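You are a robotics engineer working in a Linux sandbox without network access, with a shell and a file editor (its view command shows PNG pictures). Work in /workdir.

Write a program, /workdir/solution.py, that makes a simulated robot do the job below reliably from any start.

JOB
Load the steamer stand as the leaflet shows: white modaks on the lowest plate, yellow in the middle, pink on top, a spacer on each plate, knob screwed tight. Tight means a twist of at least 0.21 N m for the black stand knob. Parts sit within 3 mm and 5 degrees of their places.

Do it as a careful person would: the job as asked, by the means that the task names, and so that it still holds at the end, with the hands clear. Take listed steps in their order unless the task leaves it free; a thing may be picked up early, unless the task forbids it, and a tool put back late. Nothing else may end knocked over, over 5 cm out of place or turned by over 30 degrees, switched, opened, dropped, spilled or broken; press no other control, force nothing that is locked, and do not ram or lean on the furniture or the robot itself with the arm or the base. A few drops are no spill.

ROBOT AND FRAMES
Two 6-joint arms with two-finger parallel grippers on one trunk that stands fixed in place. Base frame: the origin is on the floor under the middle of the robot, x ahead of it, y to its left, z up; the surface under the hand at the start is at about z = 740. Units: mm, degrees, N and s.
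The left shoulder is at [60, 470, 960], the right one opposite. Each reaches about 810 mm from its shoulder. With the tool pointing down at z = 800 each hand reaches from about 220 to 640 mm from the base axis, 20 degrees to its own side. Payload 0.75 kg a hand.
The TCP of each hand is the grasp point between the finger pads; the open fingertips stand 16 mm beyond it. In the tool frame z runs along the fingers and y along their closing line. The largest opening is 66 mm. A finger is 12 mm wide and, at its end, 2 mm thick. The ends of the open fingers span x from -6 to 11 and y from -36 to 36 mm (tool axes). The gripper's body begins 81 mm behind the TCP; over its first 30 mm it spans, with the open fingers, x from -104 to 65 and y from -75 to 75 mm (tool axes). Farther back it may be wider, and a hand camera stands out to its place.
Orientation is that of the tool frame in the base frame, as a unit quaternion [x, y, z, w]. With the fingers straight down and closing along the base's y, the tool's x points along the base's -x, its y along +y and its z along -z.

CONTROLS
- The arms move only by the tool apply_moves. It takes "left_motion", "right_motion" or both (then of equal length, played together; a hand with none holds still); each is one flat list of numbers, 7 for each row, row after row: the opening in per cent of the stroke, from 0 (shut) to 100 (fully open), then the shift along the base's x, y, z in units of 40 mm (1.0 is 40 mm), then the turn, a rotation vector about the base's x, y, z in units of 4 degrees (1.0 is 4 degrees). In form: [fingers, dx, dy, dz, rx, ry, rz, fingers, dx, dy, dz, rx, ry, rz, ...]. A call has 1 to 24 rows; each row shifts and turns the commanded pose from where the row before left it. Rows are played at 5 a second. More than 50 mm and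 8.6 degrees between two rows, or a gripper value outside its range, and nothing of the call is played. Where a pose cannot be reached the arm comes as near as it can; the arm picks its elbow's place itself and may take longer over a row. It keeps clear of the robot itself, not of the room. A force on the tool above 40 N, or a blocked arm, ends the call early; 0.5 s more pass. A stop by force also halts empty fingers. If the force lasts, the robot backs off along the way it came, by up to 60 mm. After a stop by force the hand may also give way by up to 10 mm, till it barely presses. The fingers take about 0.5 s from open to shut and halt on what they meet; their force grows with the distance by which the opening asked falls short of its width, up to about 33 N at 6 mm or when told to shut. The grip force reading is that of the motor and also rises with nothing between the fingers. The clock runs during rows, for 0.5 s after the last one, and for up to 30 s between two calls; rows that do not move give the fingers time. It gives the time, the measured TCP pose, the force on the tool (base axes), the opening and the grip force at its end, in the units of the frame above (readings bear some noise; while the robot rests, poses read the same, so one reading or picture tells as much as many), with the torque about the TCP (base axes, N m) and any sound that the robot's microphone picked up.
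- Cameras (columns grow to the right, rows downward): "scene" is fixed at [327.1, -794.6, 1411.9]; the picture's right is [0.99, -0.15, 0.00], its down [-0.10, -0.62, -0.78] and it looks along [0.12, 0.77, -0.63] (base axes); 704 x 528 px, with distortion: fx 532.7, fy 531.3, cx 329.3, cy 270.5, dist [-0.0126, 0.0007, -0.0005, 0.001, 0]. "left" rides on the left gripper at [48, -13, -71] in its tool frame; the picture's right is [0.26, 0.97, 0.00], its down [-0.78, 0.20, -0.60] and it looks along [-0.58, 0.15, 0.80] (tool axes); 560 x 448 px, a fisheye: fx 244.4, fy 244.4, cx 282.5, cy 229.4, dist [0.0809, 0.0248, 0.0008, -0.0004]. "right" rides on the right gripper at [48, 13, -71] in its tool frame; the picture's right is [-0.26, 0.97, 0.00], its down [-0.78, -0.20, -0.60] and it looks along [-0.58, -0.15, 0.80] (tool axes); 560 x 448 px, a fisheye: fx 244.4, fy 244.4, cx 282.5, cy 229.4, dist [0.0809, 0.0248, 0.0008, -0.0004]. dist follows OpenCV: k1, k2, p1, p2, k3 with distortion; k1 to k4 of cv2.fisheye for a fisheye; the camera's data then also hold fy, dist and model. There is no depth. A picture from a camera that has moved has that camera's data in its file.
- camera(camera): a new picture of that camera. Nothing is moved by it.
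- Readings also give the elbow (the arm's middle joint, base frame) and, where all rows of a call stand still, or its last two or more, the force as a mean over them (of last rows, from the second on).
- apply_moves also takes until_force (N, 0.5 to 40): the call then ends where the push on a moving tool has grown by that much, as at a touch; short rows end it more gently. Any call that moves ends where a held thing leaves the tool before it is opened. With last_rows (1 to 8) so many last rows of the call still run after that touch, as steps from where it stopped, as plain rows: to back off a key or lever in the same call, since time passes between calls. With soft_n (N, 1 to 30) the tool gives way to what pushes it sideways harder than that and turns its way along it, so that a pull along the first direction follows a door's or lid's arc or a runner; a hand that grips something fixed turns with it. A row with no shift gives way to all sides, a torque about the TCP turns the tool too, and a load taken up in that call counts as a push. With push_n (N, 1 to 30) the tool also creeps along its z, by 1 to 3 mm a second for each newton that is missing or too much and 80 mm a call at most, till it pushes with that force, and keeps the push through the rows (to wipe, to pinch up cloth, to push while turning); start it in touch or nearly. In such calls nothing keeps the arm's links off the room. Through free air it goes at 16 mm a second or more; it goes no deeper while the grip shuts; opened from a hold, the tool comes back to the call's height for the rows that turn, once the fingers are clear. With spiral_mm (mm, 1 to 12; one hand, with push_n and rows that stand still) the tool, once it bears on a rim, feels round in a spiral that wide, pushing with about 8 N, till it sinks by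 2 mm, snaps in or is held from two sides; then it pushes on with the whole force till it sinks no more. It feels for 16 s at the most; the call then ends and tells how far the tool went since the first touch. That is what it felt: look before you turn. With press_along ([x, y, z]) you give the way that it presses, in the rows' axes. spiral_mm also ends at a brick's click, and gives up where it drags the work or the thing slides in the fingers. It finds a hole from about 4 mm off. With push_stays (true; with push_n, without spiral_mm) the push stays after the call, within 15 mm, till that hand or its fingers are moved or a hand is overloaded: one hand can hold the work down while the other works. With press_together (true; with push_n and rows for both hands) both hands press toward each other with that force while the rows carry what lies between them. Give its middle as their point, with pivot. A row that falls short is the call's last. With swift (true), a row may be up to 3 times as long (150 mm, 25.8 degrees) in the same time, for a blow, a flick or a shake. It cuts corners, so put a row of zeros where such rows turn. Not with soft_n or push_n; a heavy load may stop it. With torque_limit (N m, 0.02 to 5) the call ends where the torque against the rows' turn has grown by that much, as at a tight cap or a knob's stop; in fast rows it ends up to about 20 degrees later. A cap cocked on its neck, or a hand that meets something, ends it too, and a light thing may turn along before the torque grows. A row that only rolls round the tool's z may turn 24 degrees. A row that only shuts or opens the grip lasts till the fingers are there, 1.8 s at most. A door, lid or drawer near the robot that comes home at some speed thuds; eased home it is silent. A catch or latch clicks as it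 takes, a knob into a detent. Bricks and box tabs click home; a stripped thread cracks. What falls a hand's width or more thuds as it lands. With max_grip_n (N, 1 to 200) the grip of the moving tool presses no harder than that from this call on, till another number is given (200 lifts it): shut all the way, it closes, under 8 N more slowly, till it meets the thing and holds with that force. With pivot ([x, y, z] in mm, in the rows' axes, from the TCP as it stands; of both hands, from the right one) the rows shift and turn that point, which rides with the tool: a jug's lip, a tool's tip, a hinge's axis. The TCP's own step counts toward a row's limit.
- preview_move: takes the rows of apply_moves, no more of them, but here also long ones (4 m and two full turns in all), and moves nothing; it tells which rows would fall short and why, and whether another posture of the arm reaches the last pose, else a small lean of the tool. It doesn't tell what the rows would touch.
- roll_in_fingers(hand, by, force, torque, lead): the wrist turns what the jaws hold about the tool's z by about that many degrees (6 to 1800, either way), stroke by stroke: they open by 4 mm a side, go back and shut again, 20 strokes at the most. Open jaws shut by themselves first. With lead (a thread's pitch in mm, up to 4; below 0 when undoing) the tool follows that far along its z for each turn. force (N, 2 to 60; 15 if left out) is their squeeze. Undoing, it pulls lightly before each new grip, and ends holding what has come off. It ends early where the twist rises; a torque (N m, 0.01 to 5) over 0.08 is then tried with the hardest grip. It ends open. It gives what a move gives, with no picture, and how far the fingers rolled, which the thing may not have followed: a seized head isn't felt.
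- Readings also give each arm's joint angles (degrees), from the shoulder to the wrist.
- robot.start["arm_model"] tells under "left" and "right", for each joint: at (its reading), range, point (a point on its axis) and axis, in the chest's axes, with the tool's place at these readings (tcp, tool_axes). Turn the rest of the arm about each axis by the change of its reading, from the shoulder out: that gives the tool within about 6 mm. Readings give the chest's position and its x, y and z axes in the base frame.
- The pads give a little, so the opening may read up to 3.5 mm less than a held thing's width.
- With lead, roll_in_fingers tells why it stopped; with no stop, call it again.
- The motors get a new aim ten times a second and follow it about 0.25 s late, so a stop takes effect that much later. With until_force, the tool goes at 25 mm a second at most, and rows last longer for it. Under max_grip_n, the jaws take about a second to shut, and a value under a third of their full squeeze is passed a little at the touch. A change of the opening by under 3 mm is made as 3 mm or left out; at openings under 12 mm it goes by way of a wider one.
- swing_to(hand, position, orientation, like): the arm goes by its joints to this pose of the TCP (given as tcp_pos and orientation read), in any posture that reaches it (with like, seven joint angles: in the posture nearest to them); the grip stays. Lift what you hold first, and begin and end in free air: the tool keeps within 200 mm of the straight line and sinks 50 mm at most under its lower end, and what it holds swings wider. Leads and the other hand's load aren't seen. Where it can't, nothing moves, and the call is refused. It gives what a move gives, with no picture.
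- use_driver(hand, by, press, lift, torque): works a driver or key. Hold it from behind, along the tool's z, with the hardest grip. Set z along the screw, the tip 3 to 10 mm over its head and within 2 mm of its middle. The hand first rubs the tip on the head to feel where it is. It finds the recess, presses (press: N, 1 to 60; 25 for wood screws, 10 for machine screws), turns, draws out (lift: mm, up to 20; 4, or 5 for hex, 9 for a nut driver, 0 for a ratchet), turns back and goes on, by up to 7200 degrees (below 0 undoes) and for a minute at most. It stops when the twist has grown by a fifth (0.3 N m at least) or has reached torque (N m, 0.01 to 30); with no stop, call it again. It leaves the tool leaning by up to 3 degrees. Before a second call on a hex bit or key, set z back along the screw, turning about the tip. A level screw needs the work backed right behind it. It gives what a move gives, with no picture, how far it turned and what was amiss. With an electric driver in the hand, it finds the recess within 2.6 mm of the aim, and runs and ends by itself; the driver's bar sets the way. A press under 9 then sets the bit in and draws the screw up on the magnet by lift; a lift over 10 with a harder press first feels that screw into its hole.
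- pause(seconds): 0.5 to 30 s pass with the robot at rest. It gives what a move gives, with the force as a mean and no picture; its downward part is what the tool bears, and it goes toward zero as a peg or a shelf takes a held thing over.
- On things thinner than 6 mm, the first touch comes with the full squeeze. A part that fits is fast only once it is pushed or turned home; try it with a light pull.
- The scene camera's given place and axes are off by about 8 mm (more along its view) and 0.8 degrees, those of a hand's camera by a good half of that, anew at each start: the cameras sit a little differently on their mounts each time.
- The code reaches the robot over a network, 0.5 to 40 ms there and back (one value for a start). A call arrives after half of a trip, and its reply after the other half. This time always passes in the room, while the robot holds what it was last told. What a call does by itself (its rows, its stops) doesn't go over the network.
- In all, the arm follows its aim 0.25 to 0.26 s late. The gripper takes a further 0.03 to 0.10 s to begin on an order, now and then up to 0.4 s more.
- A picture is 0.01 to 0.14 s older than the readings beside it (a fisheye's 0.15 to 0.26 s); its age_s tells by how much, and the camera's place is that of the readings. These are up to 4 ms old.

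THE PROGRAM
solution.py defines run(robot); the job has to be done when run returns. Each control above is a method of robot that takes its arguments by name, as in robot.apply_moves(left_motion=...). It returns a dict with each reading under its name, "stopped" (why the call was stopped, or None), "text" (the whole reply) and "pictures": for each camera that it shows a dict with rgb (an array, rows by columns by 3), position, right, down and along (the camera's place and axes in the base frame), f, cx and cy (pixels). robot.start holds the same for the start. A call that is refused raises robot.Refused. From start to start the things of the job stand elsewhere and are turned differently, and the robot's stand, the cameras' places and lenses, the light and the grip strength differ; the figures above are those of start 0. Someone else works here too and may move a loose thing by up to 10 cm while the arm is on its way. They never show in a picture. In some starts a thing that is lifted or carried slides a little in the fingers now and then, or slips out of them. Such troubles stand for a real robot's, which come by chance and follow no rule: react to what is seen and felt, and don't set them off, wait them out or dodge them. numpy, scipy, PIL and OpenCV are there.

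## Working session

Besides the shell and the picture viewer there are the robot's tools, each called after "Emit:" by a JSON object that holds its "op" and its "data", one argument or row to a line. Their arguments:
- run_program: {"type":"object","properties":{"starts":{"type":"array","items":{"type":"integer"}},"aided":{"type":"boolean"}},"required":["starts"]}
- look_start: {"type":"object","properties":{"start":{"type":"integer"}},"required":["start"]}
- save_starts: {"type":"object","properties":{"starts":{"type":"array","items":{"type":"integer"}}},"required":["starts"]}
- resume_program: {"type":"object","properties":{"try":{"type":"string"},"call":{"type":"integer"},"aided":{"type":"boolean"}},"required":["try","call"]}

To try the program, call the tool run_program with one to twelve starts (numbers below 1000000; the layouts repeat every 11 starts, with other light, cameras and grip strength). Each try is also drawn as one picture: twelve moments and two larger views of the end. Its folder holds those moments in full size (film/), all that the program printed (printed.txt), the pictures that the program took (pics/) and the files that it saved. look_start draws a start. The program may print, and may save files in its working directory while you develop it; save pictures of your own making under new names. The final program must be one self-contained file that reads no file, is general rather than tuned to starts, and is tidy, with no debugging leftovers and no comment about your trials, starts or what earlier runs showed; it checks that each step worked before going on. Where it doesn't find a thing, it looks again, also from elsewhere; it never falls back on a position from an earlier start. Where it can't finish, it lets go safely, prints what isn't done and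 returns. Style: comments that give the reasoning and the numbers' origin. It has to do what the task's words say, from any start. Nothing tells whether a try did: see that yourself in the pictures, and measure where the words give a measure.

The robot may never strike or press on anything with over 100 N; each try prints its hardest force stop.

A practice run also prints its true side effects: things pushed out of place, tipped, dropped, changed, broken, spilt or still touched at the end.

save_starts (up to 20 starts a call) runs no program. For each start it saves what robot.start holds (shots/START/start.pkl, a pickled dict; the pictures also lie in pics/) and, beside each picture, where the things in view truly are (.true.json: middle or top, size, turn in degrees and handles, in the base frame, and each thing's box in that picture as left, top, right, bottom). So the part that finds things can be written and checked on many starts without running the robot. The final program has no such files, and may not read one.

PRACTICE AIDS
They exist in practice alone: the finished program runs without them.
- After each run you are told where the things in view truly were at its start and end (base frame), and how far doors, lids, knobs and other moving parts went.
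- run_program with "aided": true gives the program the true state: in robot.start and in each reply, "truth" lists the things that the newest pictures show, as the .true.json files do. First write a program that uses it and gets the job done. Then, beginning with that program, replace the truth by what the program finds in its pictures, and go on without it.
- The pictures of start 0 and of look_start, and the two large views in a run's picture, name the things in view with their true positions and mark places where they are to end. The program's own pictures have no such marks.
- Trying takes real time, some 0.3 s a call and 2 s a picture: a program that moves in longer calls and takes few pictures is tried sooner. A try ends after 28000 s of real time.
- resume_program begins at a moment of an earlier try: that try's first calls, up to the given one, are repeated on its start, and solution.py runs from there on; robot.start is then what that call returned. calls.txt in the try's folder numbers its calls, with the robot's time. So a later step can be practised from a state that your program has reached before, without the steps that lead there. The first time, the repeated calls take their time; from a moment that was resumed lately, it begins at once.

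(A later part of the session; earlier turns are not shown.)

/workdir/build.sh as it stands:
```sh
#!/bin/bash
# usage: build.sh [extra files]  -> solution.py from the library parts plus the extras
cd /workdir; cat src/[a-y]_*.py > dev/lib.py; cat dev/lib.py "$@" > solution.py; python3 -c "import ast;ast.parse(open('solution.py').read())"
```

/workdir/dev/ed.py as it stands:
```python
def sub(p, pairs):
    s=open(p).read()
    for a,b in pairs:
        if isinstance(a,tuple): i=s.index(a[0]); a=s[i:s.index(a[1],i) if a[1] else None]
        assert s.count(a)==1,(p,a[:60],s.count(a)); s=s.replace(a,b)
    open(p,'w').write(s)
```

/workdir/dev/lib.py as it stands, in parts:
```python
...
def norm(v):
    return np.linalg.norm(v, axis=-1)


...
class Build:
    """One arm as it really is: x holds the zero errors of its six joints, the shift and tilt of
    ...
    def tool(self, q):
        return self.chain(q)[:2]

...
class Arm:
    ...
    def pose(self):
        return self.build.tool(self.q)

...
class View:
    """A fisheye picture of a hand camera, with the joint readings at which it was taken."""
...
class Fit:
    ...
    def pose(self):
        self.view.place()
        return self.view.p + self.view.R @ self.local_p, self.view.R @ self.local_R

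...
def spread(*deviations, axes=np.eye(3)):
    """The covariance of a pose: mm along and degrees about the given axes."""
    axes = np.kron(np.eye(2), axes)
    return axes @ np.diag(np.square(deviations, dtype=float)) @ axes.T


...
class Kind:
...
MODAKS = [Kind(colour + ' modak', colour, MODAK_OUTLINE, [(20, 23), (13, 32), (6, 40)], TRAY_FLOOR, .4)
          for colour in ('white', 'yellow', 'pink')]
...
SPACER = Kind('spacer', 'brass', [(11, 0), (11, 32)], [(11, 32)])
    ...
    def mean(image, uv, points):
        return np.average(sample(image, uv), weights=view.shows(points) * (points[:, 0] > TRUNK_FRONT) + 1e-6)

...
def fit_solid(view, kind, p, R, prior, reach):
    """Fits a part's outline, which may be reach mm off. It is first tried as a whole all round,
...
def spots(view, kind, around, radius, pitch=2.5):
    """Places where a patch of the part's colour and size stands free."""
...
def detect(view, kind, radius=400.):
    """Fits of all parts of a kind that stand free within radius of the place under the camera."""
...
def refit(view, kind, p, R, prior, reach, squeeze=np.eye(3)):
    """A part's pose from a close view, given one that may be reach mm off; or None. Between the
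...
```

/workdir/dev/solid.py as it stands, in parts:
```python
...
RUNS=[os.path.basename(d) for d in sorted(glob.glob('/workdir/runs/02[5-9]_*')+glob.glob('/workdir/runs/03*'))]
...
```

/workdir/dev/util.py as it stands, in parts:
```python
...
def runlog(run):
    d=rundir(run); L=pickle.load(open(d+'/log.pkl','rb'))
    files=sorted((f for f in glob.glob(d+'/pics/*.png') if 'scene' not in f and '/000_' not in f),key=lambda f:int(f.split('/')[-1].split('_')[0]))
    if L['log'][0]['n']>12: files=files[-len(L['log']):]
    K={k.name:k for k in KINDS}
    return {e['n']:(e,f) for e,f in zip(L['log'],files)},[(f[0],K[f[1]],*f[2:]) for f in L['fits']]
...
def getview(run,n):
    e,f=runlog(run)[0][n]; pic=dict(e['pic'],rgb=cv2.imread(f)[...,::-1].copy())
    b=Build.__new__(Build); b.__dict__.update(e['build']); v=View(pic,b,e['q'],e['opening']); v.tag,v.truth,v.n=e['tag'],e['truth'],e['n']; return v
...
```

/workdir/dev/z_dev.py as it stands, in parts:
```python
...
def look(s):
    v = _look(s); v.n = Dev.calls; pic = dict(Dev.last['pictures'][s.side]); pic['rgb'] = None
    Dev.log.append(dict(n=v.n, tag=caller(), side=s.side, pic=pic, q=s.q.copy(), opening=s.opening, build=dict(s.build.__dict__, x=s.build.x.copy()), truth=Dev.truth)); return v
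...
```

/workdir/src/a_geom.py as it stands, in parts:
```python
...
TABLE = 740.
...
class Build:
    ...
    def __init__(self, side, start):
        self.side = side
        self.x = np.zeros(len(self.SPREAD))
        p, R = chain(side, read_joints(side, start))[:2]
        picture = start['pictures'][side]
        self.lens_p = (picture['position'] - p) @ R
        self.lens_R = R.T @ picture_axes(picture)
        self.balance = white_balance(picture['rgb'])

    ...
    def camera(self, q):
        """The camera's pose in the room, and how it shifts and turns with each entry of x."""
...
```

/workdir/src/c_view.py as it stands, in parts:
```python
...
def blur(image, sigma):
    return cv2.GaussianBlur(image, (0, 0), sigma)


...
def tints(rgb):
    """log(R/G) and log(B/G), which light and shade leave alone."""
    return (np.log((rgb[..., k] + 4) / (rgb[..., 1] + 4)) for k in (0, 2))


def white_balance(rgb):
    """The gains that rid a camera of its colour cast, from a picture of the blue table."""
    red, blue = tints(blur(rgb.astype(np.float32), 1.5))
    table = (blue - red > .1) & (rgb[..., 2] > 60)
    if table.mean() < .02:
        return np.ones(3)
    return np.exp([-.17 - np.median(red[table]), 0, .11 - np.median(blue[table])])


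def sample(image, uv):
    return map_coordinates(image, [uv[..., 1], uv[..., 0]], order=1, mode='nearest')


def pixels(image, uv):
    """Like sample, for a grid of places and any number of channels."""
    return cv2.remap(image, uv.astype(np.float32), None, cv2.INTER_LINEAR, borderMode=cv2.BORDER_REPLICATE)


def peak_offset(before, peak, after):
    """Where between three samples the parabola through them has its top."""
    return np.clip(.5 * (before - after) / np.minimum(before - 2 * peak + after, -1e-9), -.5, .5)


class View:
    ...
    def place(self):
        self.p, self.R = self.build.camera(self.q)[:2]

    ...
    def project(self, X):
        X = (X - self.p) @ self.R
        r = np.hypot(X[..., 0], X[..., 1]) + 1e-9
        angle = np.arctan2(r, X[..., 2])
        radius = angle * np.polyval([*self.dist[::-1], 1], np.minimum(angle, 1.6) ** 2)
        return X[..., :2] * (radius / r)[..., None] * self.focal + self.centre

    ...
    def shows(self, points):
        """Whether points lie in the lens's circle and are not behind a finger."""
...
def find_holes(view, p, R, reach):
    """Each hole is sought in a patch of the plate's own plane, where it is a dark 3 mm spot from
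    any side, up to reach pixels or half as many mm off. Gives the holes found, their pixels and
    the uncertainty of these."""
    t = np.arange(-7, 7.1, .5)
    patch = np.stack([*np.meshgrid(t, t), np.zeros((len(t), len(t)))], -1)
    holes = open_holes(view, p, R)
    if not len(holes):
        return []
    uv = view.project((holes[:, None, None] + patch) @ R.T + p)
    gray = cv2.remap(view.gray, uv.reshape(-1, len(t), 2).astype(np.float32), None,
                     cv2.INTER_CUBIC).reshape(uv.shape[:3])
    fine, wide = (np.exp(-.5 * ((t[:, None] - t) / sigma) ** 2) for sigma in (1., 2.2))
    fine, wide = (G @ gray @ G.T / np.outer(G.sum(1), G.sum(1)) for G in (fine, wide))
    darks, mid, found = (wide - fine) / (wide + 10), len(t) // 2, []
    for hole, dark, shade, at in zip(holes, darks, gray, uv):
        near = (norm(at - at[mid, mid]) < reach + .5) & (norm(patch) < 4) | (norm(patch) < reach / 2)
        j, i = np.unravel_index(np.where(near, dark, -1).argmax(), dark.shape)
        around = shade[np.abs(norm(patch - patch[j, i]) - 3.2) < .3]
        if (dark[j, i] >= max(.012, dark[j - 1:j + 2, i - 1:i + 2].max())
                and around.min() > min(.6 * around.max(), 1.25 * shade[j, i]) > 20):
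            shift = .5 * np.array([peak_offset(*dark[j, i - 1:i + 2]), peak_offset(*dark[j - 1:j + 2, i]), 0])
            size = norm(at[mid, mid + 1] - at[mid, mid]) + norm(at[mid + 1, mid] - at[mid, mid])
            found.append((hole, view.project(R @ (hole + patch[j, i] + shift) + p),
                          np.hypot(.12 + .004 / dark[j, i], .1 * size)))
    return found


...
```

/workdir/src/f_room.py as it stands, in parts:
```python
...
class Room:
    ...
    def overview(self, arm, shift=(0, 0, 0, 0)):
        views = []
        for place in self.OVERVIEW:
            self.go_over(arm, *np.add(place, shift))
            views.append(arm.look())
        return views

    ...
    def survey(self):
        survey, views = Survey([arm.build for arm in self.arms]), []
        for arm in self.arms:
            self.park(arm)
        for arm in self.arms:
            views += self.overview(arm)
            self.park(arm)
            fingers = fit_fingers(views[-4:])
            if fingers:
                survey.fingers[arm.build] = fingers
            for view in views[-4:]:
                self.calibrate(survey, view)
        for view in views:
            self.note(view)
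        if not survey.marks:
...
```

View /workdir/v/m.png

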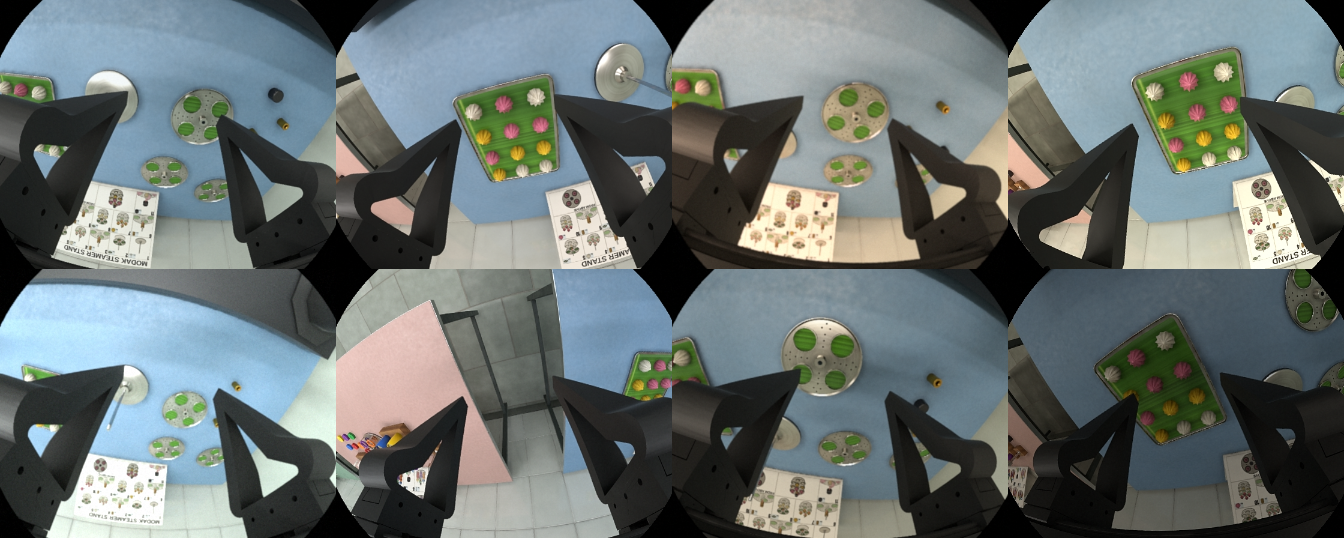

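```bash
cd /workdir && cp -r src /tmp/src_033 && cp dev/lib.py dev/lib_033.py && cat dev/ed.py && cat dev/z_dev.py | head -120 && cat dev/e9.py && cat dev/solid.py | head -30
```

```text
def sub(p, pairs):
    s=open(p).read()
    for a,b in pairs:
        if isinstance(a,tuple): i=s.index(a[0]); a=s[i:s.index(a[1],i) if a[1] else None]
        assert s.count(a)==1,(p,a[:60],s.count(a)); s=s.replace(a,b)
    open(p,'w').write(s)


# ================================================================= development only
import resource, pickle, base64, sys, time, traceback, zlib
np.set_printoptions(precision=1, suppress=True, linewidth=220)
class Dev:
    moves = []
    log, calls, clock, truth, gauge, job, fits = [], 0, 0, [], None, None, []
class Proxy:
    def __init__(s, r): s.r, s.start, s.Refused = r, r.start, r.Refused
    def __getattr__(s, name):
        def call(**k):
            Dev.calls += 1
            rep = getattr(s.r, name)(**k); Dev.clock = rep.get('clock', Dev.clock); Dev.last = rep
            if 'truth' in rep: t = rep['truth']; Dev.truth = t if isinstance(t, list) else sum(t.values(), [])
            extra = [l for l in rep['text'].split('\n') if l.strip() and not l.startswith(('left', 'right', 'chest', 'clock', 'truth'))]
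            if name != 'camera' and extra: say('  !!', name, [l[:200] for l in extra[:6]])
            return rep
        return call
TRACE = open('trace.txt', 'w')
def say(*a): print(f'[{Dev.calls} {Dev.clock:.0f}s]', *a, file=TRACE, flush=True)
def caller(n=2):
    f = sys._getframe(n); out = []
    while f and len(out) < 2:
        if f.f_code.co_name not in ('wrapped', '<listcomp>', 'refit_'): out.append(f.f_code.co_name)
        f = f.f_back
    return '<'.join(out)
def true_near(kind, p):
    if Dev.gauge is None or not Dev.truth: return ''
    w = 'foot' if kind is STAND else kind.name
    T = [(rz(Dev.gauge[0]) @ np.array(t['centre'], float) + Dev.gauge[1] - UP * t['size'][2] / 2, t) for t in Dev.truth if w in t['name']]
    if not T: return ''
    c, t = min(T, key=lambda ct: norm(ct[0] - p)); return f'| est-true {p - c} tilt {t.get("tilt")}'
_look = Arm.look
def look(s):
    v = _look(s); v.n = Dev.calls; pic = dict(Dev.last['pictures'][s.side]); pic['rgb'] = None
    Dev.log.append(dict(n=v.n, tag=caller(), side=s.side, pic=pic, q=s.q.copy(), opening=s.opening, build=dict(s.build.__dict__, x=s.build.x.copy()), truth=Dev.truth)); return v
Arm.look = look
_Survey = Survey
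def Survey(b):
    Dev.survey = _Survey(b); return Dev.survey
_refit = refit
def refit_(view, kind, p, R, prior, reach, *a):
    f = _refit(view, kind, p, R, prior, reach, *a); Dev.fits.append((view.n, kind.name, p, R, prior, reach, caller()))
    if not f: say('  ', caller(), kind.name, 'NO FIT', p, true_near(kind, p)); return f
    q, Q = f.pose(); d = np.r_[q - p, rotvec(Q @ R.T)]
    say('  ', caller(), kind.name, q, 'lean %.1f' % lean(Q), 'd', d, f'holes {f.holes}' if kind is PLATE else f'seen {f.seen:.2f} share {f.share:.2f} fill {f.fill:.2f}', *(['hold', f.in_tool()[0]] if 'hold' in caller() else []), true_near(kind, q)); return f
refit = refit_
_settle = Arm.settle
def settle(s, p, R, tolerance=(.7, 1.5, 1., 2.), point=np.zeros(3), tries=8):
    n = Dev.calls; ok = _settle(s, p, R, tolerance, point, tries); say('   settle', ok, Dev.calls - n, s.miss(p, R, point)); return ok
Arm.settle = settle
_sink = Arm.sink
def sink(s, d, *a):
    z = s.pose()[0]; _sink(s, d, *a); say('   sink %.1f' % d, *a, s.pose()[0] - z, 'F', s.reply[s.side + '_contact_force'])
Arm.sink = sink
_roll = Arm.roll
def roll(s, to, pace, *a, **k):
    r = _roll(s, to, pace, *a, **k); say('   roll %.0f' % to, '%.1f' % s.q[5], s.pose()[0], 'M', s.reply[s.side + '_moment'][2], '%.2f' % r, s.opening); return r
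Arm.roll = roll
_follow = Arm.follow
def follow(s, path, free=True, **k):
    q0, bias = s.q.copy(), s.bias.copy(); _follow(s, path, free, **k); Dev.moves.append((Dev.calls, s.side, caller(), free, q0, np.array(path[-2:]), len(path), s.q.copy(), bias, s.payload))
Arm.follow = follow
_fingers = Arm.fingers
def fingers(s, width, *a, **k):
    w = _fingers(s, width, *a, **k)
    if width < 34: say('   shut', w, s.reply[s.side + '_gripper_force'], 'q', s.q.round())
    return w
Arm.fingers = fingers
_sight_rod = Job.sight_rod
def sight_rod(s, view):
    p = s.all(STAND)[0].p; r = _sight_rod(s, view); ac = np.cross(UP, unit(at_height(p - view.p, 0))); say('   rod', None if r is None else '%.2f at %.0f' % ((r - p) @ ac, bearing(ac))); return r
Job.sight_rod = sight_rod
def true_cup(thing):
    try:
        W = lambda t: rz(Dev.gauge[0]) @ np.array(t['centre'], float) + Dev.gauge[1]
        m = min((t for t in Dev.truth if 'modak' in t['name']), key=lambda t: norm(W(t) - thing.p - 20 * UP)); P = min((t for t in Dev.truth if 'plate' in t['name']), key=lambda t: norm(W(t) - thing.p))
        d = (np.array(m['centre'], float) - P['centre']) @ rz(bearing(Dev.job.top_plate().R[:, 0]) + wrap(P['yaw'] + 45 - bearing(Dev.job.top_plate().R[:, 0]), 90)); d = d - [0, 0, 10]
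        return f"TRUE {min(d - CUPS, key=norm)} tilt {m['tilt']}"
    except Exception as e: return ''
def traced(name):
    f = getattr(Job, name)
    def wrapped(s, *a, **k):
        say(name, *[getattr(x, 'name', None) or getattr(x, 'side', None) or (f'{x.kind.name} {x.p}' if isinstance(x, Thing) else ('h%.0f t%.0f' % (bearing(np.cross(x[:, 1], UP)), 180 - lean(x)) if np.shape(x) == (3, 3) else '')) for x in a])
        r = f(s, *a, **k)
        if isinstance(r, (np.ndarray, float)): say(' ->', name, r)
        if name in ('carry_modak', 'check_modak'): P = s.top_plate(); say(' -> placed', min((a[0].p - P.p) @ P.R - CUPS, key=norm), a[0].checked, true_cup(a[0]))
        return r
    setattr(Job, name, wrapped)
for name in 'draw_in enter bring_stand thread fill carry_modak take set_aside locate_rod search set_knob tighten knob_height recover check_modak'.split():
    if hasattr(Job, name): traced(name)
def show_map(job):
    for kind in KINDS: say('map', kind.name, len(job.all(kind)), *[t.p[:2].round() for t in job.all(kind)])
def set_gauge(job, truth):
    M = np.array([t.p[:2] for t in job.all(PLATE)]); P = [t['centre'] for t in truth if 'plate' in t['name']]
    if len(M) < 2 or not P: return
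    T = np.array([min(P, key=lambda c: norm(m - c[:2]))[:2] for m in M], float); a, b = T - T.mean(0), M - M.mean(0)
    ang = np.degrees(np.arctan2((a[:, 0] * b[:, 1] - a[:, 1] * b[:, 0]).sum(), (a * b).sum())); Dev.gauge = (ang, np.r_[M.mean(0), 0] - rz(ang) @ np.r_[T.mean(0), 0]); say('gauge %.2f' % ang, Dev.gauge[1])
def checkpoint(job, step):
    pack = lambda t: t and (t.kind.name, t.p, t.R)
    st = dict(bare=job.bare > .5, step=step, calls=Dev.calls, gauge=Dev.gauge, loose=[pack(t) for t in job.loose], loaded=[pack(t) for t in job.loaded],
              arms=[dict({k: v for k, v in a.__dict__.items() if k not in ('robot', 'reply', 'build', 'held', 'origin')}, build=a.build.__dict__, held=pack(a.held)) for a in job.arms])
    open(f'state_{step}.py', 'w').write('STATE = %r\n' % base64.b64encode(pickle.dumps(st))); say('CHECKPOINT', step, 'MB', resource.getrusage(0).ru_maxrss // 1024, 'cpu %.0f' % time.process_time()); dev_save()
def restore(robot, text):
    st = pickle.loads(base64.b64decode(text)); K = {k.name: k for k in KINDS}; un = lambda t: t and Thing(K[t[0]], t[1], t[2])
    job = Job.__new__(Job); job.robot = robot; job.whim, job.dice = 0., np.random.default_rng(0); job.loose, job.loaded, job.bare, job.arms = [un(t) for t in st['loose']], [un(t) for t in st['loaded']], st['bare'].astype(np.float32), []
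    Dev.calls, Dev.gauge = st['calls'], st['gauge']; rep = robot.start if 'left_opening' in robot.start and 'left_joint angles' in robot.start else robot.pause(seconds=.5)
    for d in st['arms']:
        a = Arm.__new__(Arm); a.__dict__.update(d); a.robot = robot; a.build = Build.__new__(Build); a.build.__dict__.update(d['build']); a.held = un(d['held']); a.adrift = d.get('adrift', False); a.note(rep); job.arms.append(a)
    job.left, job.right = job.arms; return job, st['step']
def dev_save(): pickle.dump(dict(log=Dev.log, fits=Dev.fits, moves=Dev.moves), open('log.pkl', 'wb'))
def run(robot):
    robot = Proxy(robot); job, first = restore(robot, STATE) if robot.start['clock'] > 1 else (Job(robot), 0); Dev.job = job
    def logged(step):
        def f(*a):
            try: return step(*a)
            except Trouble as e: say('TROUBLE', e); print(Dev.calls, str(e)[:70]); robot.camera(camera='scene'); dev_save(); raise
        return f
    job.recover = logged(job.recover)
    try:
        for k, (name, step, *a) in list(enumerate(job.steps()))[first:LAST]:
            job.attempt(logged(step), *a)
            if k == 0:
                show_map(job); set_gauge(job, sum((e['truth'] for e in Dev.log), []))
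                S = Dev.survey; say('chi', np.percentile([f.chi for L in S.views.values() for m, f in L], [50, 75, 90, 100]), len(S.marks), [a.build in S.fingers for a in job.arms], *[a.build.x for a in job.arms]); del S, Dev.survey
            checkpoint(job, k + 1)
    except Exception: traceback.print_exc(file=TRACE); print('FAILED', traceback.format_exc().split('\n')[-2]); robot.camera(camera='scene')
    finally: dev_save(); TRACE.flush()
LAST = 99
import sys,re,os; sys.path.insert(0,'/workdir/dev')
from util import *
import lib
def cases(kind, runs):
    out=[]
    for r in runs:
        try: L,F=runlog(r)
        except Exception as e: continue
        st=sorted(glob.glob(rundir(r)+'/state_*.py'))
        if not st: continue
        d={}; exec(open(st[0]).read(),d); g=pickle.loads(base64.b64decode(d['STATE']))['gauge']
        if g is None: continue
        for f in F:
            if f[1] is not kind or f[0] not in L: continue
            T=[rz(g[0])@np.array(t['centre'],float)+g[1]-UP*t['size'][2]/2 for t in L[f[0]][0]['truth'] if kind.name in t['name']]
            if not T: continue
            t=min(T,key=lambda t:norm(t-f[2]))
            if norm(t-f[2])<9: out.append((r,f,t))
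    return out
RUNS=[os.path.basename(d) for d in sorted(glob.glob('/workdir/runs/02[5-9]_*')+glob.glob('/workdir/runs/03*'))]
def evaluate(kind, C, fn=None):
    rows=[]
    for r,f,t in C:
        v=getview(r,f[0]); ahead=unit(at_height(f[2]-v.p,0)); el=np.degrees(np.arctan2(v.p[2]-f[2][2]-kind.height,norm((f[2]-v.p)[:2])))
        fit=(fn or refit)(v,*f[1:6])
        e=fit.pose()[0]-t if fit else np.full(3,np.nan)
        rows.append((f[6].split('<')[0]+('_far' if f[5]>8 and 'sight' in f[6] else ''),r,f[0],el,e@ahead,e@np.cross(UP,ahead),e[2],(f[2]-t)@ahead,fit.share if fit else 0))
    return rows
def report(rows,big=2.5):
    for tag in sorted({r[0] for r in rows}):
```

```bash
cd /workdir && python3 - <<'E'
import sys; sys.path.insert(0,'dev')
from ed import sub
sub('src/c_view.py',[(('def white_balance(rgb):','def sample('),''),
("def peak_offset(", '''def white_balance(view):
    """The gains that rid a camera of its colour cast and of being dim or bright. The bluest part of
    the table ahead of it is bare, and is given the colour that it has for an average camera."""
    places = np.array([[x, view.p[1] + y, TABLE] for x in range(280, 680, 8) for y in range(-240, 240, 8)])
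    rgb = pixels(blur(view.rgb, 1.5), view.project(places[view.shows(places)])[None])[0]
    red, blue = tints(rgb)
    return np.array([113., 134., 150.]) / np.median(rgb[blue - red > np.percentile(blue - red, 80) - .08], 0)


def peak_offset('''),
("and around.min() > min(.6 * around.max(), 1.25 * shade[j, i]) > 20):","and around.min() > max(min(.6 * around.max(), 1.25 * shade[j, i]), 20)):")])
sub('src/a_geom.py',[("self.balance = white_balance(picture['rgb'])","self.balance = np.ones(3)")])
sub('src/f_room.py',[("""            views += self.overview(arm)
""","""            arm.build.balance = arm.build.balance * white_balance(arm.look())
            views += self.overview(arm)
""")])
E
./build.sh dev/z_dev.py dev/e9.py; python3 - <<'E'
import sys; sys.path.insert(0,'/workdir/dev')
from solid import *
out={}
for r in RUNS:
    try: L,F=runlog(r)
    except Exception: continue
    if min(L)>12: continue
    row=[]
    for s in 'left','right':
        ns=[n for n in L if L[n][0]['side']==s][:4]
        v=getview(r,ns[0]); v.build.x=v.build.x*0; v.place(); g=white_balance(v); out[r,s]=g*v.build.balance
        row+=[g[1],g[0]/g[1],g[2]/g[1]]
    print(r,np.array(row))
pickle.dump(out,open('/workdir/dev/bal.pkl','wb'))
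E
```

```text
025_start3 [1.04 1.   1.04 0.95 1.01 1.02]
025_start7 [1.14 1.03 0.97 0.99 1.02 0.97]
026_start1 [1.26 1.02 0.99 1.03 1.02 1.  ]
026_start10 [1.05 1.03 0.99 0.95 1.02 0.99]
026_start3 [1.04 1.03 1.   0.95 1.02 1.  ]
026_start5 [1.13 1.03 0.99 1.03 1.02 1.  ]
026_start8 [1.19 1.02 0.99 0.93 1.01 1.  ]
027_start11 [0.99 1.03 0.99 0.9  1.02 0.99]
027_start13 [0.97 1.03 0.99 0.76 1.01 1.  ]
027_start15 [1.1  1.02 0.99 0.88 1.02 1.  ]
027_start17 [1.02 1.02 0.99 0.82 1.01 0.99]
027_start18 [1.03 1.02 0.99 1.02 1.   1.  ]
027_start20 [1.41 1.03 0.99 1.27 1.02 0.99]
028_start17 [1.02 1.02 0.99 0.82 1.01 0.99]
028_start18 [1.03 1.02 0.99 1.02 1.   1.  ]
028_start22 [0.84 1.01 0.99 0.72 1.02 0.99]
028_start24 [0.96 1.03 0.99 0.8  1.01 1.  ]
028_start27 [1.05 1.02 0.99 0.84 1.02 1.  ]
028_start28 [1.04 1.03 0.99 0.91 1.02 1.  ]
029_start18 [1.06 1.03 0.98 0.94 1.   1.01]
029_start23 [1.04 1.02 1.01 0.93 1.01 1.  ]
029_start25 [1.06 1.02 0.99 1.09 1.02 1.  ]
029_start26 [0.95 1.02 1.   0.75 1.01 1.  ]
029_start27 [1.08 1.02 0.99 0.89 1.02 1.  ]
029_start28 [1.12 1.03 0.99 0.94 1.02 1.  ]
030_start33 [0.75 1.02 0.99 0.73 1.02 0.99]
030_start34 [1.07 1.02 0.99 0.94 1.02 0.99]
030_start35 [1.19 1.02 0.99 0.98 1.02 1.  ]
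030_start36 [1.   1.03 0.99 0.86 1.02 1.  ]
030_start37 [0.94 1.02 1.   1.02 1.02 1.  ]
030_start38 [1.01 1.03 0.99 0.87 1.02 1.  ]
031_start39 [0.91 1.02 0.99 1.05 1.04 0.99]
031_start40 [1.01 1.02 0.99 0.93 1.02 0.99]
031_start41 [1.   1.02 1.   0.8  1.01 1.  ]
031_start42 [0.96 1.03 0.99 0.81 1.02 0.99]
031_start43 [0.97 1.03 0.99 0.95 1.02 1.  ]
031_start44 [0.91 1.02 1.   0.8  1.02 0.99]
032_start45 [0.77 0.98 1.01 0.89 1.02 1.  ]
032_start46 [1.11 1.03 0.99 1.   1.01 1.  ]
032_start47 [1.07 1.02 0.99 1.02 1.02 0.99]
032_start48 [1.02 1.03 1.   0.96 1.02 0.99]
032_start49 [0.71 1.03 0.99 0.86 1.   1.  ]
032_start50 [1.05 1.02 0.99 1.03 1.02 1.  ]
```

```bash
cd /workdir && sed -i 's/np.array(\[113., 134., 150.\])/np.array([111., 134., 151.])/' src/c_view.py && ./build.sh dev/z_dev.py dev/e9.py && cat > dev/reg.py <<'E'
import sys,os; sys.path.insert(0,'/workdir/dev')
os.environ['OMP_NUM_THREADS']=os.environ['OPENBLAS_NUM_THREADS']='1'
from util import *
import lib, lib_033 as old, multiprocessing as mp
cv2.setNumThreads(1)
def mk(M,run,n,bal=None):
    e,f=runlog(run)[0][n]; pic=dict(e['pic'],rgb=cv2.imread(f)[...,::-1].copy())
    b=M.Build.__new__(M.Build); b.__dict__.update(e['build'])
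    if bal is not None: b.balance=bal
    return M.View(pic,b,e['q'],e['opening'])
def one(run):
    L,F=runlog(run); bal={}
    for s in 'left','right':
        v=mk(lib,run,[n for n in L if L[n][0]['side']==s][0],np.ones(3)); bal[s]=lib.white_balance(v)
    rows=[]
    for f in F:
        if f[0] not in L: continue
        res=[]
        for M in old,lib:
            v=mk(M,run,f[0],bal[L[f[0]][0]['side']] if M is lib else None); k=next(k for k in M.KINDS if k.name==f[1].name); R=v.build.tool(v.q)[1]
            fit=M.refit(v,k,*f[2:6],R@np.diag([1,min(v.opening/37,1) if 'check_hold' in f[6] else 1,1])@R.T)
            res.append(fit and (fit.pose()[0],getattr(fit,'holes',0) or fit.share))
        rows.append((run,f[0],f[1].name.split()[-1],f[6],*res))
    det=[]
    for n in [n for n in L if L[n][0]['tag'].startswith(('overview','survey'))][:24]:
        c=[]
        for M in old,lib:
            v=mk(M,run,n,bal[L[n][0]['side']] if M is lib else None); c.append([len(M.detect(v,k)) for k in M.KINDS])
        det.append(c)
    return rows,np.array(det)
if __name__=='__main__':
    with mp.Pool(2) as P:
        for run,(rows,det) in zip(sys.argv[1:],P.imap(one,sys.argv[1:])):
            print(run,'detect',det.sum(0)[0],det.sum(0)[1])
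            for k in 'plate','modak','spacer','knob','stand':
                R=[r for r in rows if r[2]==k]; B=[r for r in R if r[4] and r[5]]
                if not B: continue
                d=np.array([norm(r[4][0]-r[5][0]) for r in B])
                print('  ',k,len(R),'q %.2f %.2f'%(np.mean([r[4][1] for r in B]),np.mean([r[5][1] for r in B])),'d',np.percentile(d,[50,95,100]),'lost',[(r[1],r[3]) for r in R if r[4] and not r[5]],'won',[r[1] for r in R if r[5] and not r[4]],'big',[r[1] for r,x in zip(B,d) if x>1.2],flush=True)
E
time timeout 570 python3 dev/reg.py 027_start20 028_start22 030_start33 032_start45 032_start49 031_start44
```

```text
027_start20 detect [32  5 19 14  8 13 12] [31  5 18 14 13 12 12]
   plate 59 q 13.47 13.69 d [0.   0.03 0.05] lost [] won [] big []
   modak 79 q 0.59 0.59 d [0.11 0.39 0.66] lost [] won [] big []
   spacer 18 q 0.69 0.71 d [0.2  0.37 0.41] lost [] won [] big []
   knob 9 q 0.66 0.63 d [0.1  0.95 1.39] lost [] won [] big [573]
   stand 1 q 0.88 0.88 d [0.07 0.07 0.07] lost [] won [] big []
028_start22 detect [27  4 29 14 23 11 10] [27  4 29 13 20 11  9]
   plate 60 q 14.49 14.69 d [0.   0.01 0.06] lost [] won [] big []
   modak 74 q 0.68 0.68 d [0.08 0.21 0.35] lost [] won [] big []
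   spacer 21 q 0.79 0.78 d [0.04 0.2  0.21] lost [] won [] big []
   knob 8 q 0.72 0.70 d [0.08 0.25 0.26] lost [] won [] big []
   stand 1 q 0.77 0.72 d [0.14 0.14 0.14] lost [] won [] big []
030_start33 detect [33  6 35 17 22  7  2] [33  6 35 17 16  8  2]
   plate 64 q 14.64 14.73 d [0.   0.01 0.03] lost [] won [] big []
   modak 78 q 0.68 0.69 d [0.05 0.2  0.73] lost [] won [] big []
   spacer 28 q 0.69 0.71 d [0.14 2.44 2.66] lost [] won [] big [124, 174, 224, 250]
   knob 8 q 0.83 0.78 d [0.03 0.09 0.1 ] lost [] won [] big []
   stand 1 q 0.83 0.84 d [0.03 0.03 0.03] lost [] won [] big []
032_start45 detect [32  6 26  5 14 12 11] [32  6 25  6 12 12 11]
   plate 65 q 14.40 14.70 d [0.   0.01 0.33] lost [] won [] big []
   modak 73 q 0.73 0.74 d [0.04 0.17 0.19] lost [] won [] big []
   spacer 21 q 0.68 0.67 d [0.1  0.58 0.67] lost [] won [] big []
   knob 8 q 0.72 0.70 d [0.07 0.19 0.19] lost [] won [] big []
   stand 1 q 0.88 0.83 d [0.01 0.01 0.01] lost [] won [] big []
032_start49 detect [19  5 14  7 16 14 13] [19  5 14  7 13 14 13]
   plate 72 q 15.57 15.68 d [0.   0.04 0.42] lost [] won [] big []
   modak 90 q 0.70 0.70 d [0.05 0.23 0.48] lost [] won [] big []
   spacer 21 q 0.75 0.75 d [0.08 0.44 0.5 ] lost [] won [] big []
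   knob 8 q 0.78 0.76 d [0.05 0.19 0.22] lost [] won [] big []
   stand 1 q 0.84 0.86 d [0.02 0.02 0.02] lost [] won [] big []
031_start44 detect [27  6 27 14 16  8  4] [27  6 26 14 12  8  3]
   plate 62 q 14.65 14.69 d [0.   0.01 0.12] lost [] won [] big []
   modak 78 q 0.59 0.59 d [0.1  0.28 0.59] lost [] won [] big []
   spacer 22 q 0.71 0.70 d [0.07 0.29 0.55] lost [] won [] big []
   knob 8 q 0.78 0.78 d [0.04 0.12 0.12] lost [] won [] big []
   stand 1 q 0.70 0.77 d [0.08 0.08 0.08] lost [] won [] big []
real	2m51.643s
user	5m32.929s
sys	0m3.506s
```

```bash
cd /workdir && cat > dev/u3.py <<'E'
from reg import *
for run in '030_start33','031_start44','032_start49':
    L,F=runlog(run); bal={}
    for s in 'left','right':
        v=mk(lib,run,[n for n in L if L[n][0]['side']==s][0],np.ones(3)); bal[s]=lib.white_balance(v)
    for n in [n for n in L if L[n][0]['tag'].startswith(('overview','survey'))][:24]:
        a=mk(old,run,n); b=mk(lib,run,n,bal[L[n][0]['side']])
        A=old.detect(a,old.MODAKS[0]); B=lib.detect(b,lib.MODAKS[0])
        for f in A:
            p=f.pose()[0]
            if not any(norm(g.pose()[0]-p)<10 for g in B):
                S=[s for s in lib.spots(b,lib.MODAKS[0],b.p,400) if norm(s-p)<15]
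                g=lib.fit_solid(b,lib.MODAKS[0],S[0] if S else p,np.eye(3),spread(10,10,1,.1,.1,.1),14)
                print(run,n,p.round(),len(S),np.array([f.seen,f.share,f.free,f.fill]),g and np.array([g.seen,g.share,g.free,g.fill]))
    if run=='030_start33':
        for f in F:
            if f[0] in (124,174,224,250) and f[1] is SPACER:
                a=mk(old,run,f[0]); b=mk(lib,run,f[0],bal['left'])
                x=old.refit(a,old.SPACER,*f[2:6]); y=lib.refit(b,lib.SPACER,*f[2:6]); print(f[0],f[6],x.pose()[0]-f[2],x.share,y.pose()[0]-f[2],y.share)
E
cd dev && python3 u3.py
```

```text
030_start33 10 [652. 133. 745.] 1 [1.   0.56 0.52 0.98] [1.   0.38 0.5  0.97]
030_start33 12 [637. 394. 745.] 1 [1.   0.53 0.52 1.  ] [1.   0.5  0.52 1.  ]
030_start33 14 [652. 312. 745.] 1 [1.   0.53 0.54 0.97] [1.   0.45 0.52 0.98]
030_start33 22 [442.  55. 745.] 1 [1.   0.53 0.51 0.99] [1.   0.5  0.5  0.99]
030_start33 56 [377. 129. 745.] 1 [1.   0.53 0.51 1.  ] [1.   0.41 0.51 1.  ]
030_start33 56 [486. 155. 745.] 1 [1.   0.56 0.54 1.  ] [1.   0.5  0.53 1.  ]
030_start33 136 [617. 410. 745.] 1 [1.   0.55 0.55 1.  ] [1.   0.45 0.55 1.  ]
124 sight<take [-0.52 -2.49  0.67] 0.625 [ 0.38 -0.65 -0.51] 0.59375
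174 sight<take [-0.09 -2.12  0.67] 0.53125 [ 0.55 -0.66 -0.59] 0.78125
224 sight<take [-0.73 -2.03  0.77] 0.390625 [ 0.48 -0.26 -0.49] 0.515625
250 sight<take [-1.1  -2.29  0.8 ] 0.53125 [ 0.21 -0.45 -0.6 ] 0.75
031_start44 10 [747. 343. 745.] 1 [1.   0.52 0.51 0.99] [1.   0.47 0.52 0.99]
031_start44 12 [762. 116. 745.] 1 [1.   0.52 0.51 0.98] [1.   0.5  0.51 0.98]
031_start44 14 [633. 301. 745.] 1 [1.   0.52 0.56 0.97] [1.   0.5  0.56 0.97]
031_start44 22 [ 544. -242.  745.] 1 [1.   0.62 1.   1.  ] [1.   0.48 1.   1.  ]
032_start49 12 [749. 174. 745.] 1 [0.78 0.54 0.54 1.  ] [0.78 0.48 0.53 1.  ]
032_start49 12 [716. 409. 745.] 1 [1.   0.67 0.54 0.96] [1.   0.5  0.53 0.98]
032_start49 14 [663. 213. 745.] 1 [1.   0.61 0.5  0.98] [1.   0.47 0.5  0.98]
```

Emit:
{"op": "run_program", "data": {
  "starts": [52,57,58,59,60,61]
}}

```text
start 52: the program ran to its end; ended at 1538 s after 771 calls; force stops 0; side effects: none; picture: runs/034_start52/film.png
truly, at the start (base frame, mm): steamer stand foot middle [621.0, -119.0, 840.0], turned 1.0 degrees; steamer plate middle [392.0, -23.0, 750.0], turned -89.0 degrees; brass spacer middle [447.0, 168.0, 756.0], turned 138.0 degrees; white modak middle [457.0, -507.0, 764.0], turned -4.0 degrees; white modak middle [426.0, -366.0, 764.0], turned -78.0 degrees; white modak middle [637.0, -320.0, 764.0], turned -105.0 degrees; white modak middle [652.0, -390.0, 764.0], turned -68.0 degrees; steamer plate middle [647.0, 86.0, 750.0], turned -58.0 degrees; brass spacer middle [519.0, 255.0, 756.0], turned 109.0 degrees; yellow modak middle [668.0, -461.0, 764.0], turned -31.0 degrees; yellow modak middle [582.0, -406.0, 764.0], turned -179.0 degrees; yellow modak middle [527.0, -492.0, 764.0], turned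 107.0 degrees; yellow modak middle [566.0, -335.0, 764.0], turned 144.0 degrees; steamer plate middle [653.0, 331.0, 750.0], turned -93.0 degrees; brass spacer middle [370.0, 227.0, 756.0], turned -160.0 degrees; pink modak middle [496.0, -351.0, 764.0], turned 33.0 degrees
truly, at the end (base frame, mm): steamer stand foot middle [320.0, -18.0, 840.0], turned 24.0 degrees; steamer plate middle [319.0, -18.0, 884.0], turned -30.0 degrees; white modak middle [307.0, 31.0, 794.0], turned 95.0 degrees; white modak middle [271.0, -32.0, 794.0], turned 40.0 degrees; white modak middle [333.0, -66.0, 794.0], turned 39.0 degrees; steamer plate middle [320.0, -18.0, 832.0], turned -124.0 degrees; yellow modak middle [369.0, -10.0, 846.0], turned 72.0 degrees; yellow modak middle [330.0, -68.0, 846.0], turned -95.0 degrees; yellow modak middle [271.0, -29.0, 846.0], turned -86.0 degrees; yellow modak middle [310.0, 30.0, 846.0], turned -159.0 degrees; steamer plate middle [320.0, -18.0, 780.0], turned 151.0 degrees; brass spacer middle [319.0, -18.0, 910.0], turned -157.0 degrees; pink modak middle [306.0, 30.0, 897.0], turned -70.0 degrees; pink modak middle [367.0, -6.0, 897.0], turned -98.0 degrees; pink modak middle [332.0, -67.0, 897.0], turned 20.0 degrees; pink modak middle [271.0, -30.0, 897.0], turned -23.0 degrees

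start 57: the program ran to its end; ended at 1615 s after 801 calls; force stops 0; side effects: none; picture: runs/034_start57/film.png
truly, at the start (base frame, mm): steamer stand foot middle [448.0, -67.0, 840.0], turned 160.0 degrees; steamer plate middle [458.0, 172.0, 750.0], turned -87.0 degrees; brass spacer middle [407.0, 404.0, 756.0], turned 109.0 degrees; white modak middle [450.0, -427.0, 764.0], turned -18.0 degrees; white modak middle [455.0, -283.0, 764.0], turned -92.0 degrees; white modak middle [671.0, -290.0, 764.0], turned -119.0 degrees; white modak middle [668.0, -362.0, 764.0], turned -82.0 degrees; steamer plate middle [689.0, 114.0, 750.0], turned -75.0 degrees; brass spacer middle [520.0, 390.0, 756.0], turned -3.0 degrees; yellow modak middle [666.0, -434.0, 764.0], turned -45.0 degrees; yellow modak middle [596.0, -360.0, 764.0], turned 167.0 degrees; yellow modak middle [522.0, -429.0, 764.0], turned 93.0 degrees; yellow modak middle [599.0, -288.0, 764.0], turned 130.0 degrees; steamer plate middle [758.0, 330.0, 750.0], turned -79.0 degrees; brass spacer middle [462.0, 327.0, 756.0], turned -130.0 degrees; pink modak middle [527.0, -285.0, 764.0], turned 19.0 degrees
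truly, at the end (base frame, mm): steamer stand foot middle [313.0, -18.0, 840.0], turned 153.0 degrees; steamer plate middle [313.0, -17.0, 780.0], turned 151.0 degrees; brass spacer middle [313.0, -19.0, 910.0], turned 178.0 degrees; white modak middle [266.0, -30.0, 794.0], turned 126.0 degrees; white modak middle [300.0, 32.0, 794.0], turned -54.0 degrees; white modak middle [327.0, -65.0, 794.0], turned -11.0 degrees; steamer plate middle [313.0, -18.0, 884.0], turned -123.0 degrees; yellow modak middle [291.0, 26.0, 846.0], turned -70.0 degrees; yellow modak middle [268.0, -39.0, 846.0], turned -99.0 degrees; yellow modak middle [335.0, -63.0, 846.0], turned -171.0 degrees; steamer plate middle [313.0, -18.0, 832.0], turned 160.0 degrees; pink modak middle [323.0, -69.0, 897.0], turned 96.0 degrees; pink modak middle [362.0, -8.0, 897.0], turned -148.0 degrees; pink modak middle [264.0, -30.0, 897.0], turned -73.0 degrees; pink modak middle [302.0, 31.0, 897.0], turned -157.0 degrees; black stand knob middle [313.0, -18.0, 939.0], turned -75.0 degrees

start 58: the program ran to its end; ended at 1628 s after 807 calls; force stops 0; side effects: none; picture: runs/034_start58/film.png
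truly, at the start (base frame, mm): steamer stand foot middle [594.0, -87.0, 840.0], turned 85.0 degrees; steamer plate middle [431.0, 99.0, 750.0], turned -84.0 degrees; brass spacer middle [272.0, 172.0, 756.0], turned -163.0 degrees; white modak middle [470.0, -439.0, 764.0], turned 2.0 degrees; white modak middle [425.0, -302.0, 764.0], turned -72.0 degrees; white modak middle [631.0, -235.0, 764.0], turned -99.0 degrees; white modak middle [653.0, -304.0, 764.0], turned -62.0 degrees; steamer plate middle [689.0, 116.0, 750.0], turned -86.0 degrees; brass spacer middle [412.0, 291.0, 756.0], turned -117.0 degrees; yellow modak middle [675.0, -372.0, 764.0], turned -25.0 degrees; yellow modak middle [585.0, -326.0, 764.0], turned -173.0 degrees; yellow modak middle [539.0, -417.0, 764.0], turned 113.0 degrees; yellow modak middle [562.0, -258.0, 764.0], turned 150.0 degrees; steamer plate middle [626.0, 376.0, 750.0], turned -86.0 degrees; brass spacer middle [509.0, 327.0, 756.0], turned -164.0 degrees; pink modak middle [494.0, -280.0, 764.0], turned 39.0 degrees
truly, at the end (base frame, mm): steamer stand foot middle [310.0, -24.0, 840.0], turned 109.0 degrees; steamer plate middle [310.0, -25.0, 780.0], turned -121.0 degrees; white modak middle [261.0, -38.0, 794.0], turned -171.0 degrees; white modak middle [322.0, -73.0, 794.0], turned 83.0 degrees; steamer plate middle [309.0, -24.0, 884.0], turned -123.0 degrees; yellow modak middle [291.0, 24.0, 846.0], turned -57.0 degrees; yellow modak middle [263.0, -41.0, 846.0], turned 108.0 degrees; yellow modak middle [327.0, -71.0, 846.0], turned -126.0 degrees; steamer plate middle [310.0, -24.0, 832.0], turned 155.0 degrees; brass spacer middle [310.0, -25.0, 910.0], turned -144.0 degrees; pink modak middle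 [358.0, -15.0, 897.0], turned -165.0 degrees; pink modak middle [259.0, -35.0, 897.0], turned 81.0 degrees; pink modak middle [299.0, 25.0, 897.0], turned -58.0 degrees; pink modak middle [319.0, -74.0, 897.0], turned 55.0 degrees; black stand knob middle [310.0, -24.0, 939.0], turned -20.0 degrees; steel tray with a banana leaf middle [550.0, -337.0, 744.0], turned -72.0 degrees
280 the left arm was stopped: stopped in row 5 (left hand): the held thing

start 59: the program ran to its end; ended at 1608 s after 805 calls; force stops 0; side effects: none; picture: runs/034_start59/film.png
truly, at the start (base frame, mm): steamer stand foot middle [529.0, -82.0, 840.0], turned 57.0 degrees; steamer plate middle [410.0, 126.0, 750.0], turned -90.0 degrees; brass spacer middle [479.0, 320.0, 756.0], turned 104.0 degrees; white modak middle [484.0, -389.0, 764.0], turned -16.0 degrees; white modak middle [483.0, -245.0, 764.0], turned -90.0 degrees; white modak middle [699.0, -245.0, 764.0], turned -117.0 degrees; white modak middle [699.0, -317.0, 764.0], turned -80.0 degrees; steamer plate middle [616.0, 159.0, 750.0], turned -78.0 degrees; brass spacer middle [427.0, 244.0, 756.0], turned -132.0 degrees; yellow modak middle [700.0, -389.0, 764.0], turned -43.0 degrees; yellow modak middle [627.0, -317.0, 764.0], turned 169.0 degrees; yellow modak middle [556.0, -389.0, 764.0], turned 95.0 degrees; yellow modak middle [627.0, -245.0, 764.0], turned 132.0 degrees; steamer plate middle [754.0, 403.0, 750.0], turned -121.0 degrees; brass spacer middle [592.0, 348.0, 756.0], turned 82.0 degrees; pink modak middle [555.0, -245.0, 764.0], turned 21.0 degrees
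truly, at the end (base frame, mm): steamer stand foot middle [315.0, -22.0, 840.0], turned 77.0 degrees; steamer plate middle [316.0, -22.0, 780.0], turned 152.0 degrees; white modak middle [268.0, -36.0, 794.0], turned 48.0 degrees; white modak middle [330.0, -68.0, 794.0], turned -10.0 degrees; steamer plate middle [315.0, -22.0, 832.0], turned 150.0 degrees; yellow modak middle [327.0, -71.0, 846.0], turned -160.0 degrees; yellow modak middle [266.0, -34.0, 846.0], turned -66.0 degrees; steamer plate middle [315.0, -22.0, 884.0], turned 150.0 degrees; brass spacer middle [315.0, -22.0, 910.0], turned -20.0 degrees; pink modak middle [268.0, -34.0, 897.0], turned 87.0 degrees; pink modak middle [363.0, -8.0, 897.0], turned -104.0 degrees; pink modak middle [302.0, 27.0, 897.0], turned 8.0 degrees; pink modak middle [328.0, -71.0, 897.0], turned 25.0 degrees; black stand knob middle [315.0, -22.0, 939.0], turned -68.0 degrees; steel tray with a banana leaf middle [591.0, -317.0, 744.0], turned -90.0 degrees

start 60: the program ran to its end; ended at 1462 s after 727 calls; force stops 0; side effects: none; picture: runs/034_start60/film.png
truly, at the start (base frame, mm): steamer stand foot middle [453.0, 35.0, 840.0], turned -114.0 degrees; steamer plate middle [513.0, 245.0, 750.0], turned -105.0 degrees; brass spacer middle [528.0, 527.0, 756.0], turned -122.0 degrees; white modak middle [474.0, -321.0, 764.0], turned -23.0 degrees; white modak middle [492.0, -178.0, 764.0], turned -97.0 degrees; white modak middle [706.0, -205.0, 764.0], turned -124.0 degrees; white modak middle [697.0, -277.0, 764.0], turned -87.0 degrees; steamer plate middle [737.0, 226.0, 750.0], turned -72.0 degrees; brass spacer middle [535.0, 377.0, 756.0], turned -67.0 degrees;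 yellow modak middle [688.0, -348.0, 764.0], turned -50.0 degrees; yellow modak middle [626.0, -268.0, 764.0], turned 162.0 degrees; yellow modak middle [545.0, -330.0, 764.0], turned 88.0 degrees; yellow modak middle [635.0, -196.0, 764.0], turned 125.0 degrees; steamer plate middle [773.0, 467.0, 750.0], turned -37.0 degrees; brass spacer middle [374.0, 381.0, 756.0], turned 3.0 degrees; pink modak middle [564.0, -187.0, 764.0], turned 14.0 degrees
truly, at the end (base frame, mm): steamer stand foot middle [314.0, -21.0, 840.0], turned -137.0 degrees; steamer plate middle [315.0, -21.0, 780.0], turned 149.0 degrees; brass spacer middle [315.0, -20.0, 910.0], turned -122.0 degrees; white modak middle [266.0, -32.0, 794.0], turned 38.0 degrees; white modak middle [326.0, -70.0, 794.0], turned -52.0 degrees; steamer plate middle [315.0, -20.0, 884.0], turned -125.0 degrees; yellow modak middle [324.0, -69.0, 846.0], turned -90.0 degrees; yellow modak middle [265.0, -30.0, 846.0], turned -155.0 degrees; steamer plate middle [314.0, -21.0, 832.0], turned -126.0 degrees; pink modak middle [308.0, 29.0, 897.0], turned 61.0 degrees; pink modak middle [265.0, -28.0, 897.0], turned 134.0 degrees; pink modak middle [322.0, -71.0, 897.0], turned 72.0 degrees; pink modak middle [365.0, -11.0, 897.0], turned 101.0 degrees; black stand knob middle [314.0, -21.0, 939.0], turned -119.0 degrees; steel tray with a banana leaf middle [590.0, -263.0, 744.0], turned -97.0 degrees

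start 61: the program ran to its end; ended at 1542 s after 773 calls; force stops 0; side effects: none; picture: runs/034_start61/film.png
truly, at the start (base frame, mm): steamer stand foot middle [646.0, -109.0, 840.0], turned 93.0 degrees; steamer plate middle [388.0, 36.0, 750.0], turned 47.0 degrees; brass spacer middle [370.0, 220.0, 756.0], turned -30.0 degrees; white modak middle [488.0, -421.0, 764.0], turned -12.0 degrees; white modak middle [478.0, -277.0, 764.0], turned -86.0 degrees; white modak middle [694.0, -263.0, 764.0], turned -113.0 degrees; white modak middle [698.0, -334.0, 764.0], turned -76.0 degrees; steamer plate middle [680.0, 85.0, 750.0], turned -70.0 degrees; brass spacer middle [417.0, 232.0, 756.0], turned -122.0 degrees; yellow modak middle [703.0, -406.0, 764.0], turned -39.0 degrees; yellow modak middle [627.0, -339.0, 764.0], turned 173.0 degrees; yellow modak middle [560.0, -416.0, 764.0], turned 99.0 degrees; yellow modak middle [622.0, -267.0, 764.0], turned 136.0 degrees; steamer plate middle [696.0, 284.0, 750.0], turned -54.0 degrees; brass spacer middle [486.0, 381.0, 756.0], turned -152.0 degrees; pink modak middle [550.0, -272.0, 764.0], turned 25.0 degrees
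truly, at the end (base frame, mm): steamer stand foot middle [311.0, -14.0, 840.0], turned 123.0 degrees; steamer plate middle [310.0, -14.0, 780.0], turned -29.0 degrees; white modak middle [262.0, -26.0, 794.0], turned 45.0 degrees; white modak middle [325.0, -62.0, 794.0], turned 19.0 degrees; steamer plate middle [311.0, -13.0, 884.0], turned -124.0 degrees; yellow modak middle [320.0, -64.0, 846.0], turned -167.0 degrees; yellow modak middle [262.0, -23.0, 846.0], turned -106.0 degrees; yellow modak middle [362.0, -5.0, 846.0], turned -75.0 degrees; steamer plate middle [311.0, -14.0, 832.0], turned -124.0 degrees; brass spacer middle [311.0, -14.0, 910.0], turned 137.0 degrees; pink modak middle [360.0, -4.0, 897.0], turned 144.0 degrees; pink modak middle [262.0, -21.0, 897.0], turned 67.0 degrees; pink modak middle [302.0, 35.0, 897.0], turned -73.0 degrees; pink modak middle [320.0, -63.0, 897.0], turned 34.0 degrees; black stand knob middle [311.0, -14.0, 939.0], turned 39.0 degrees; steel tray with a banana leaf middle [591.0, -342.0, 744.0], turned -86.0 degrees
```

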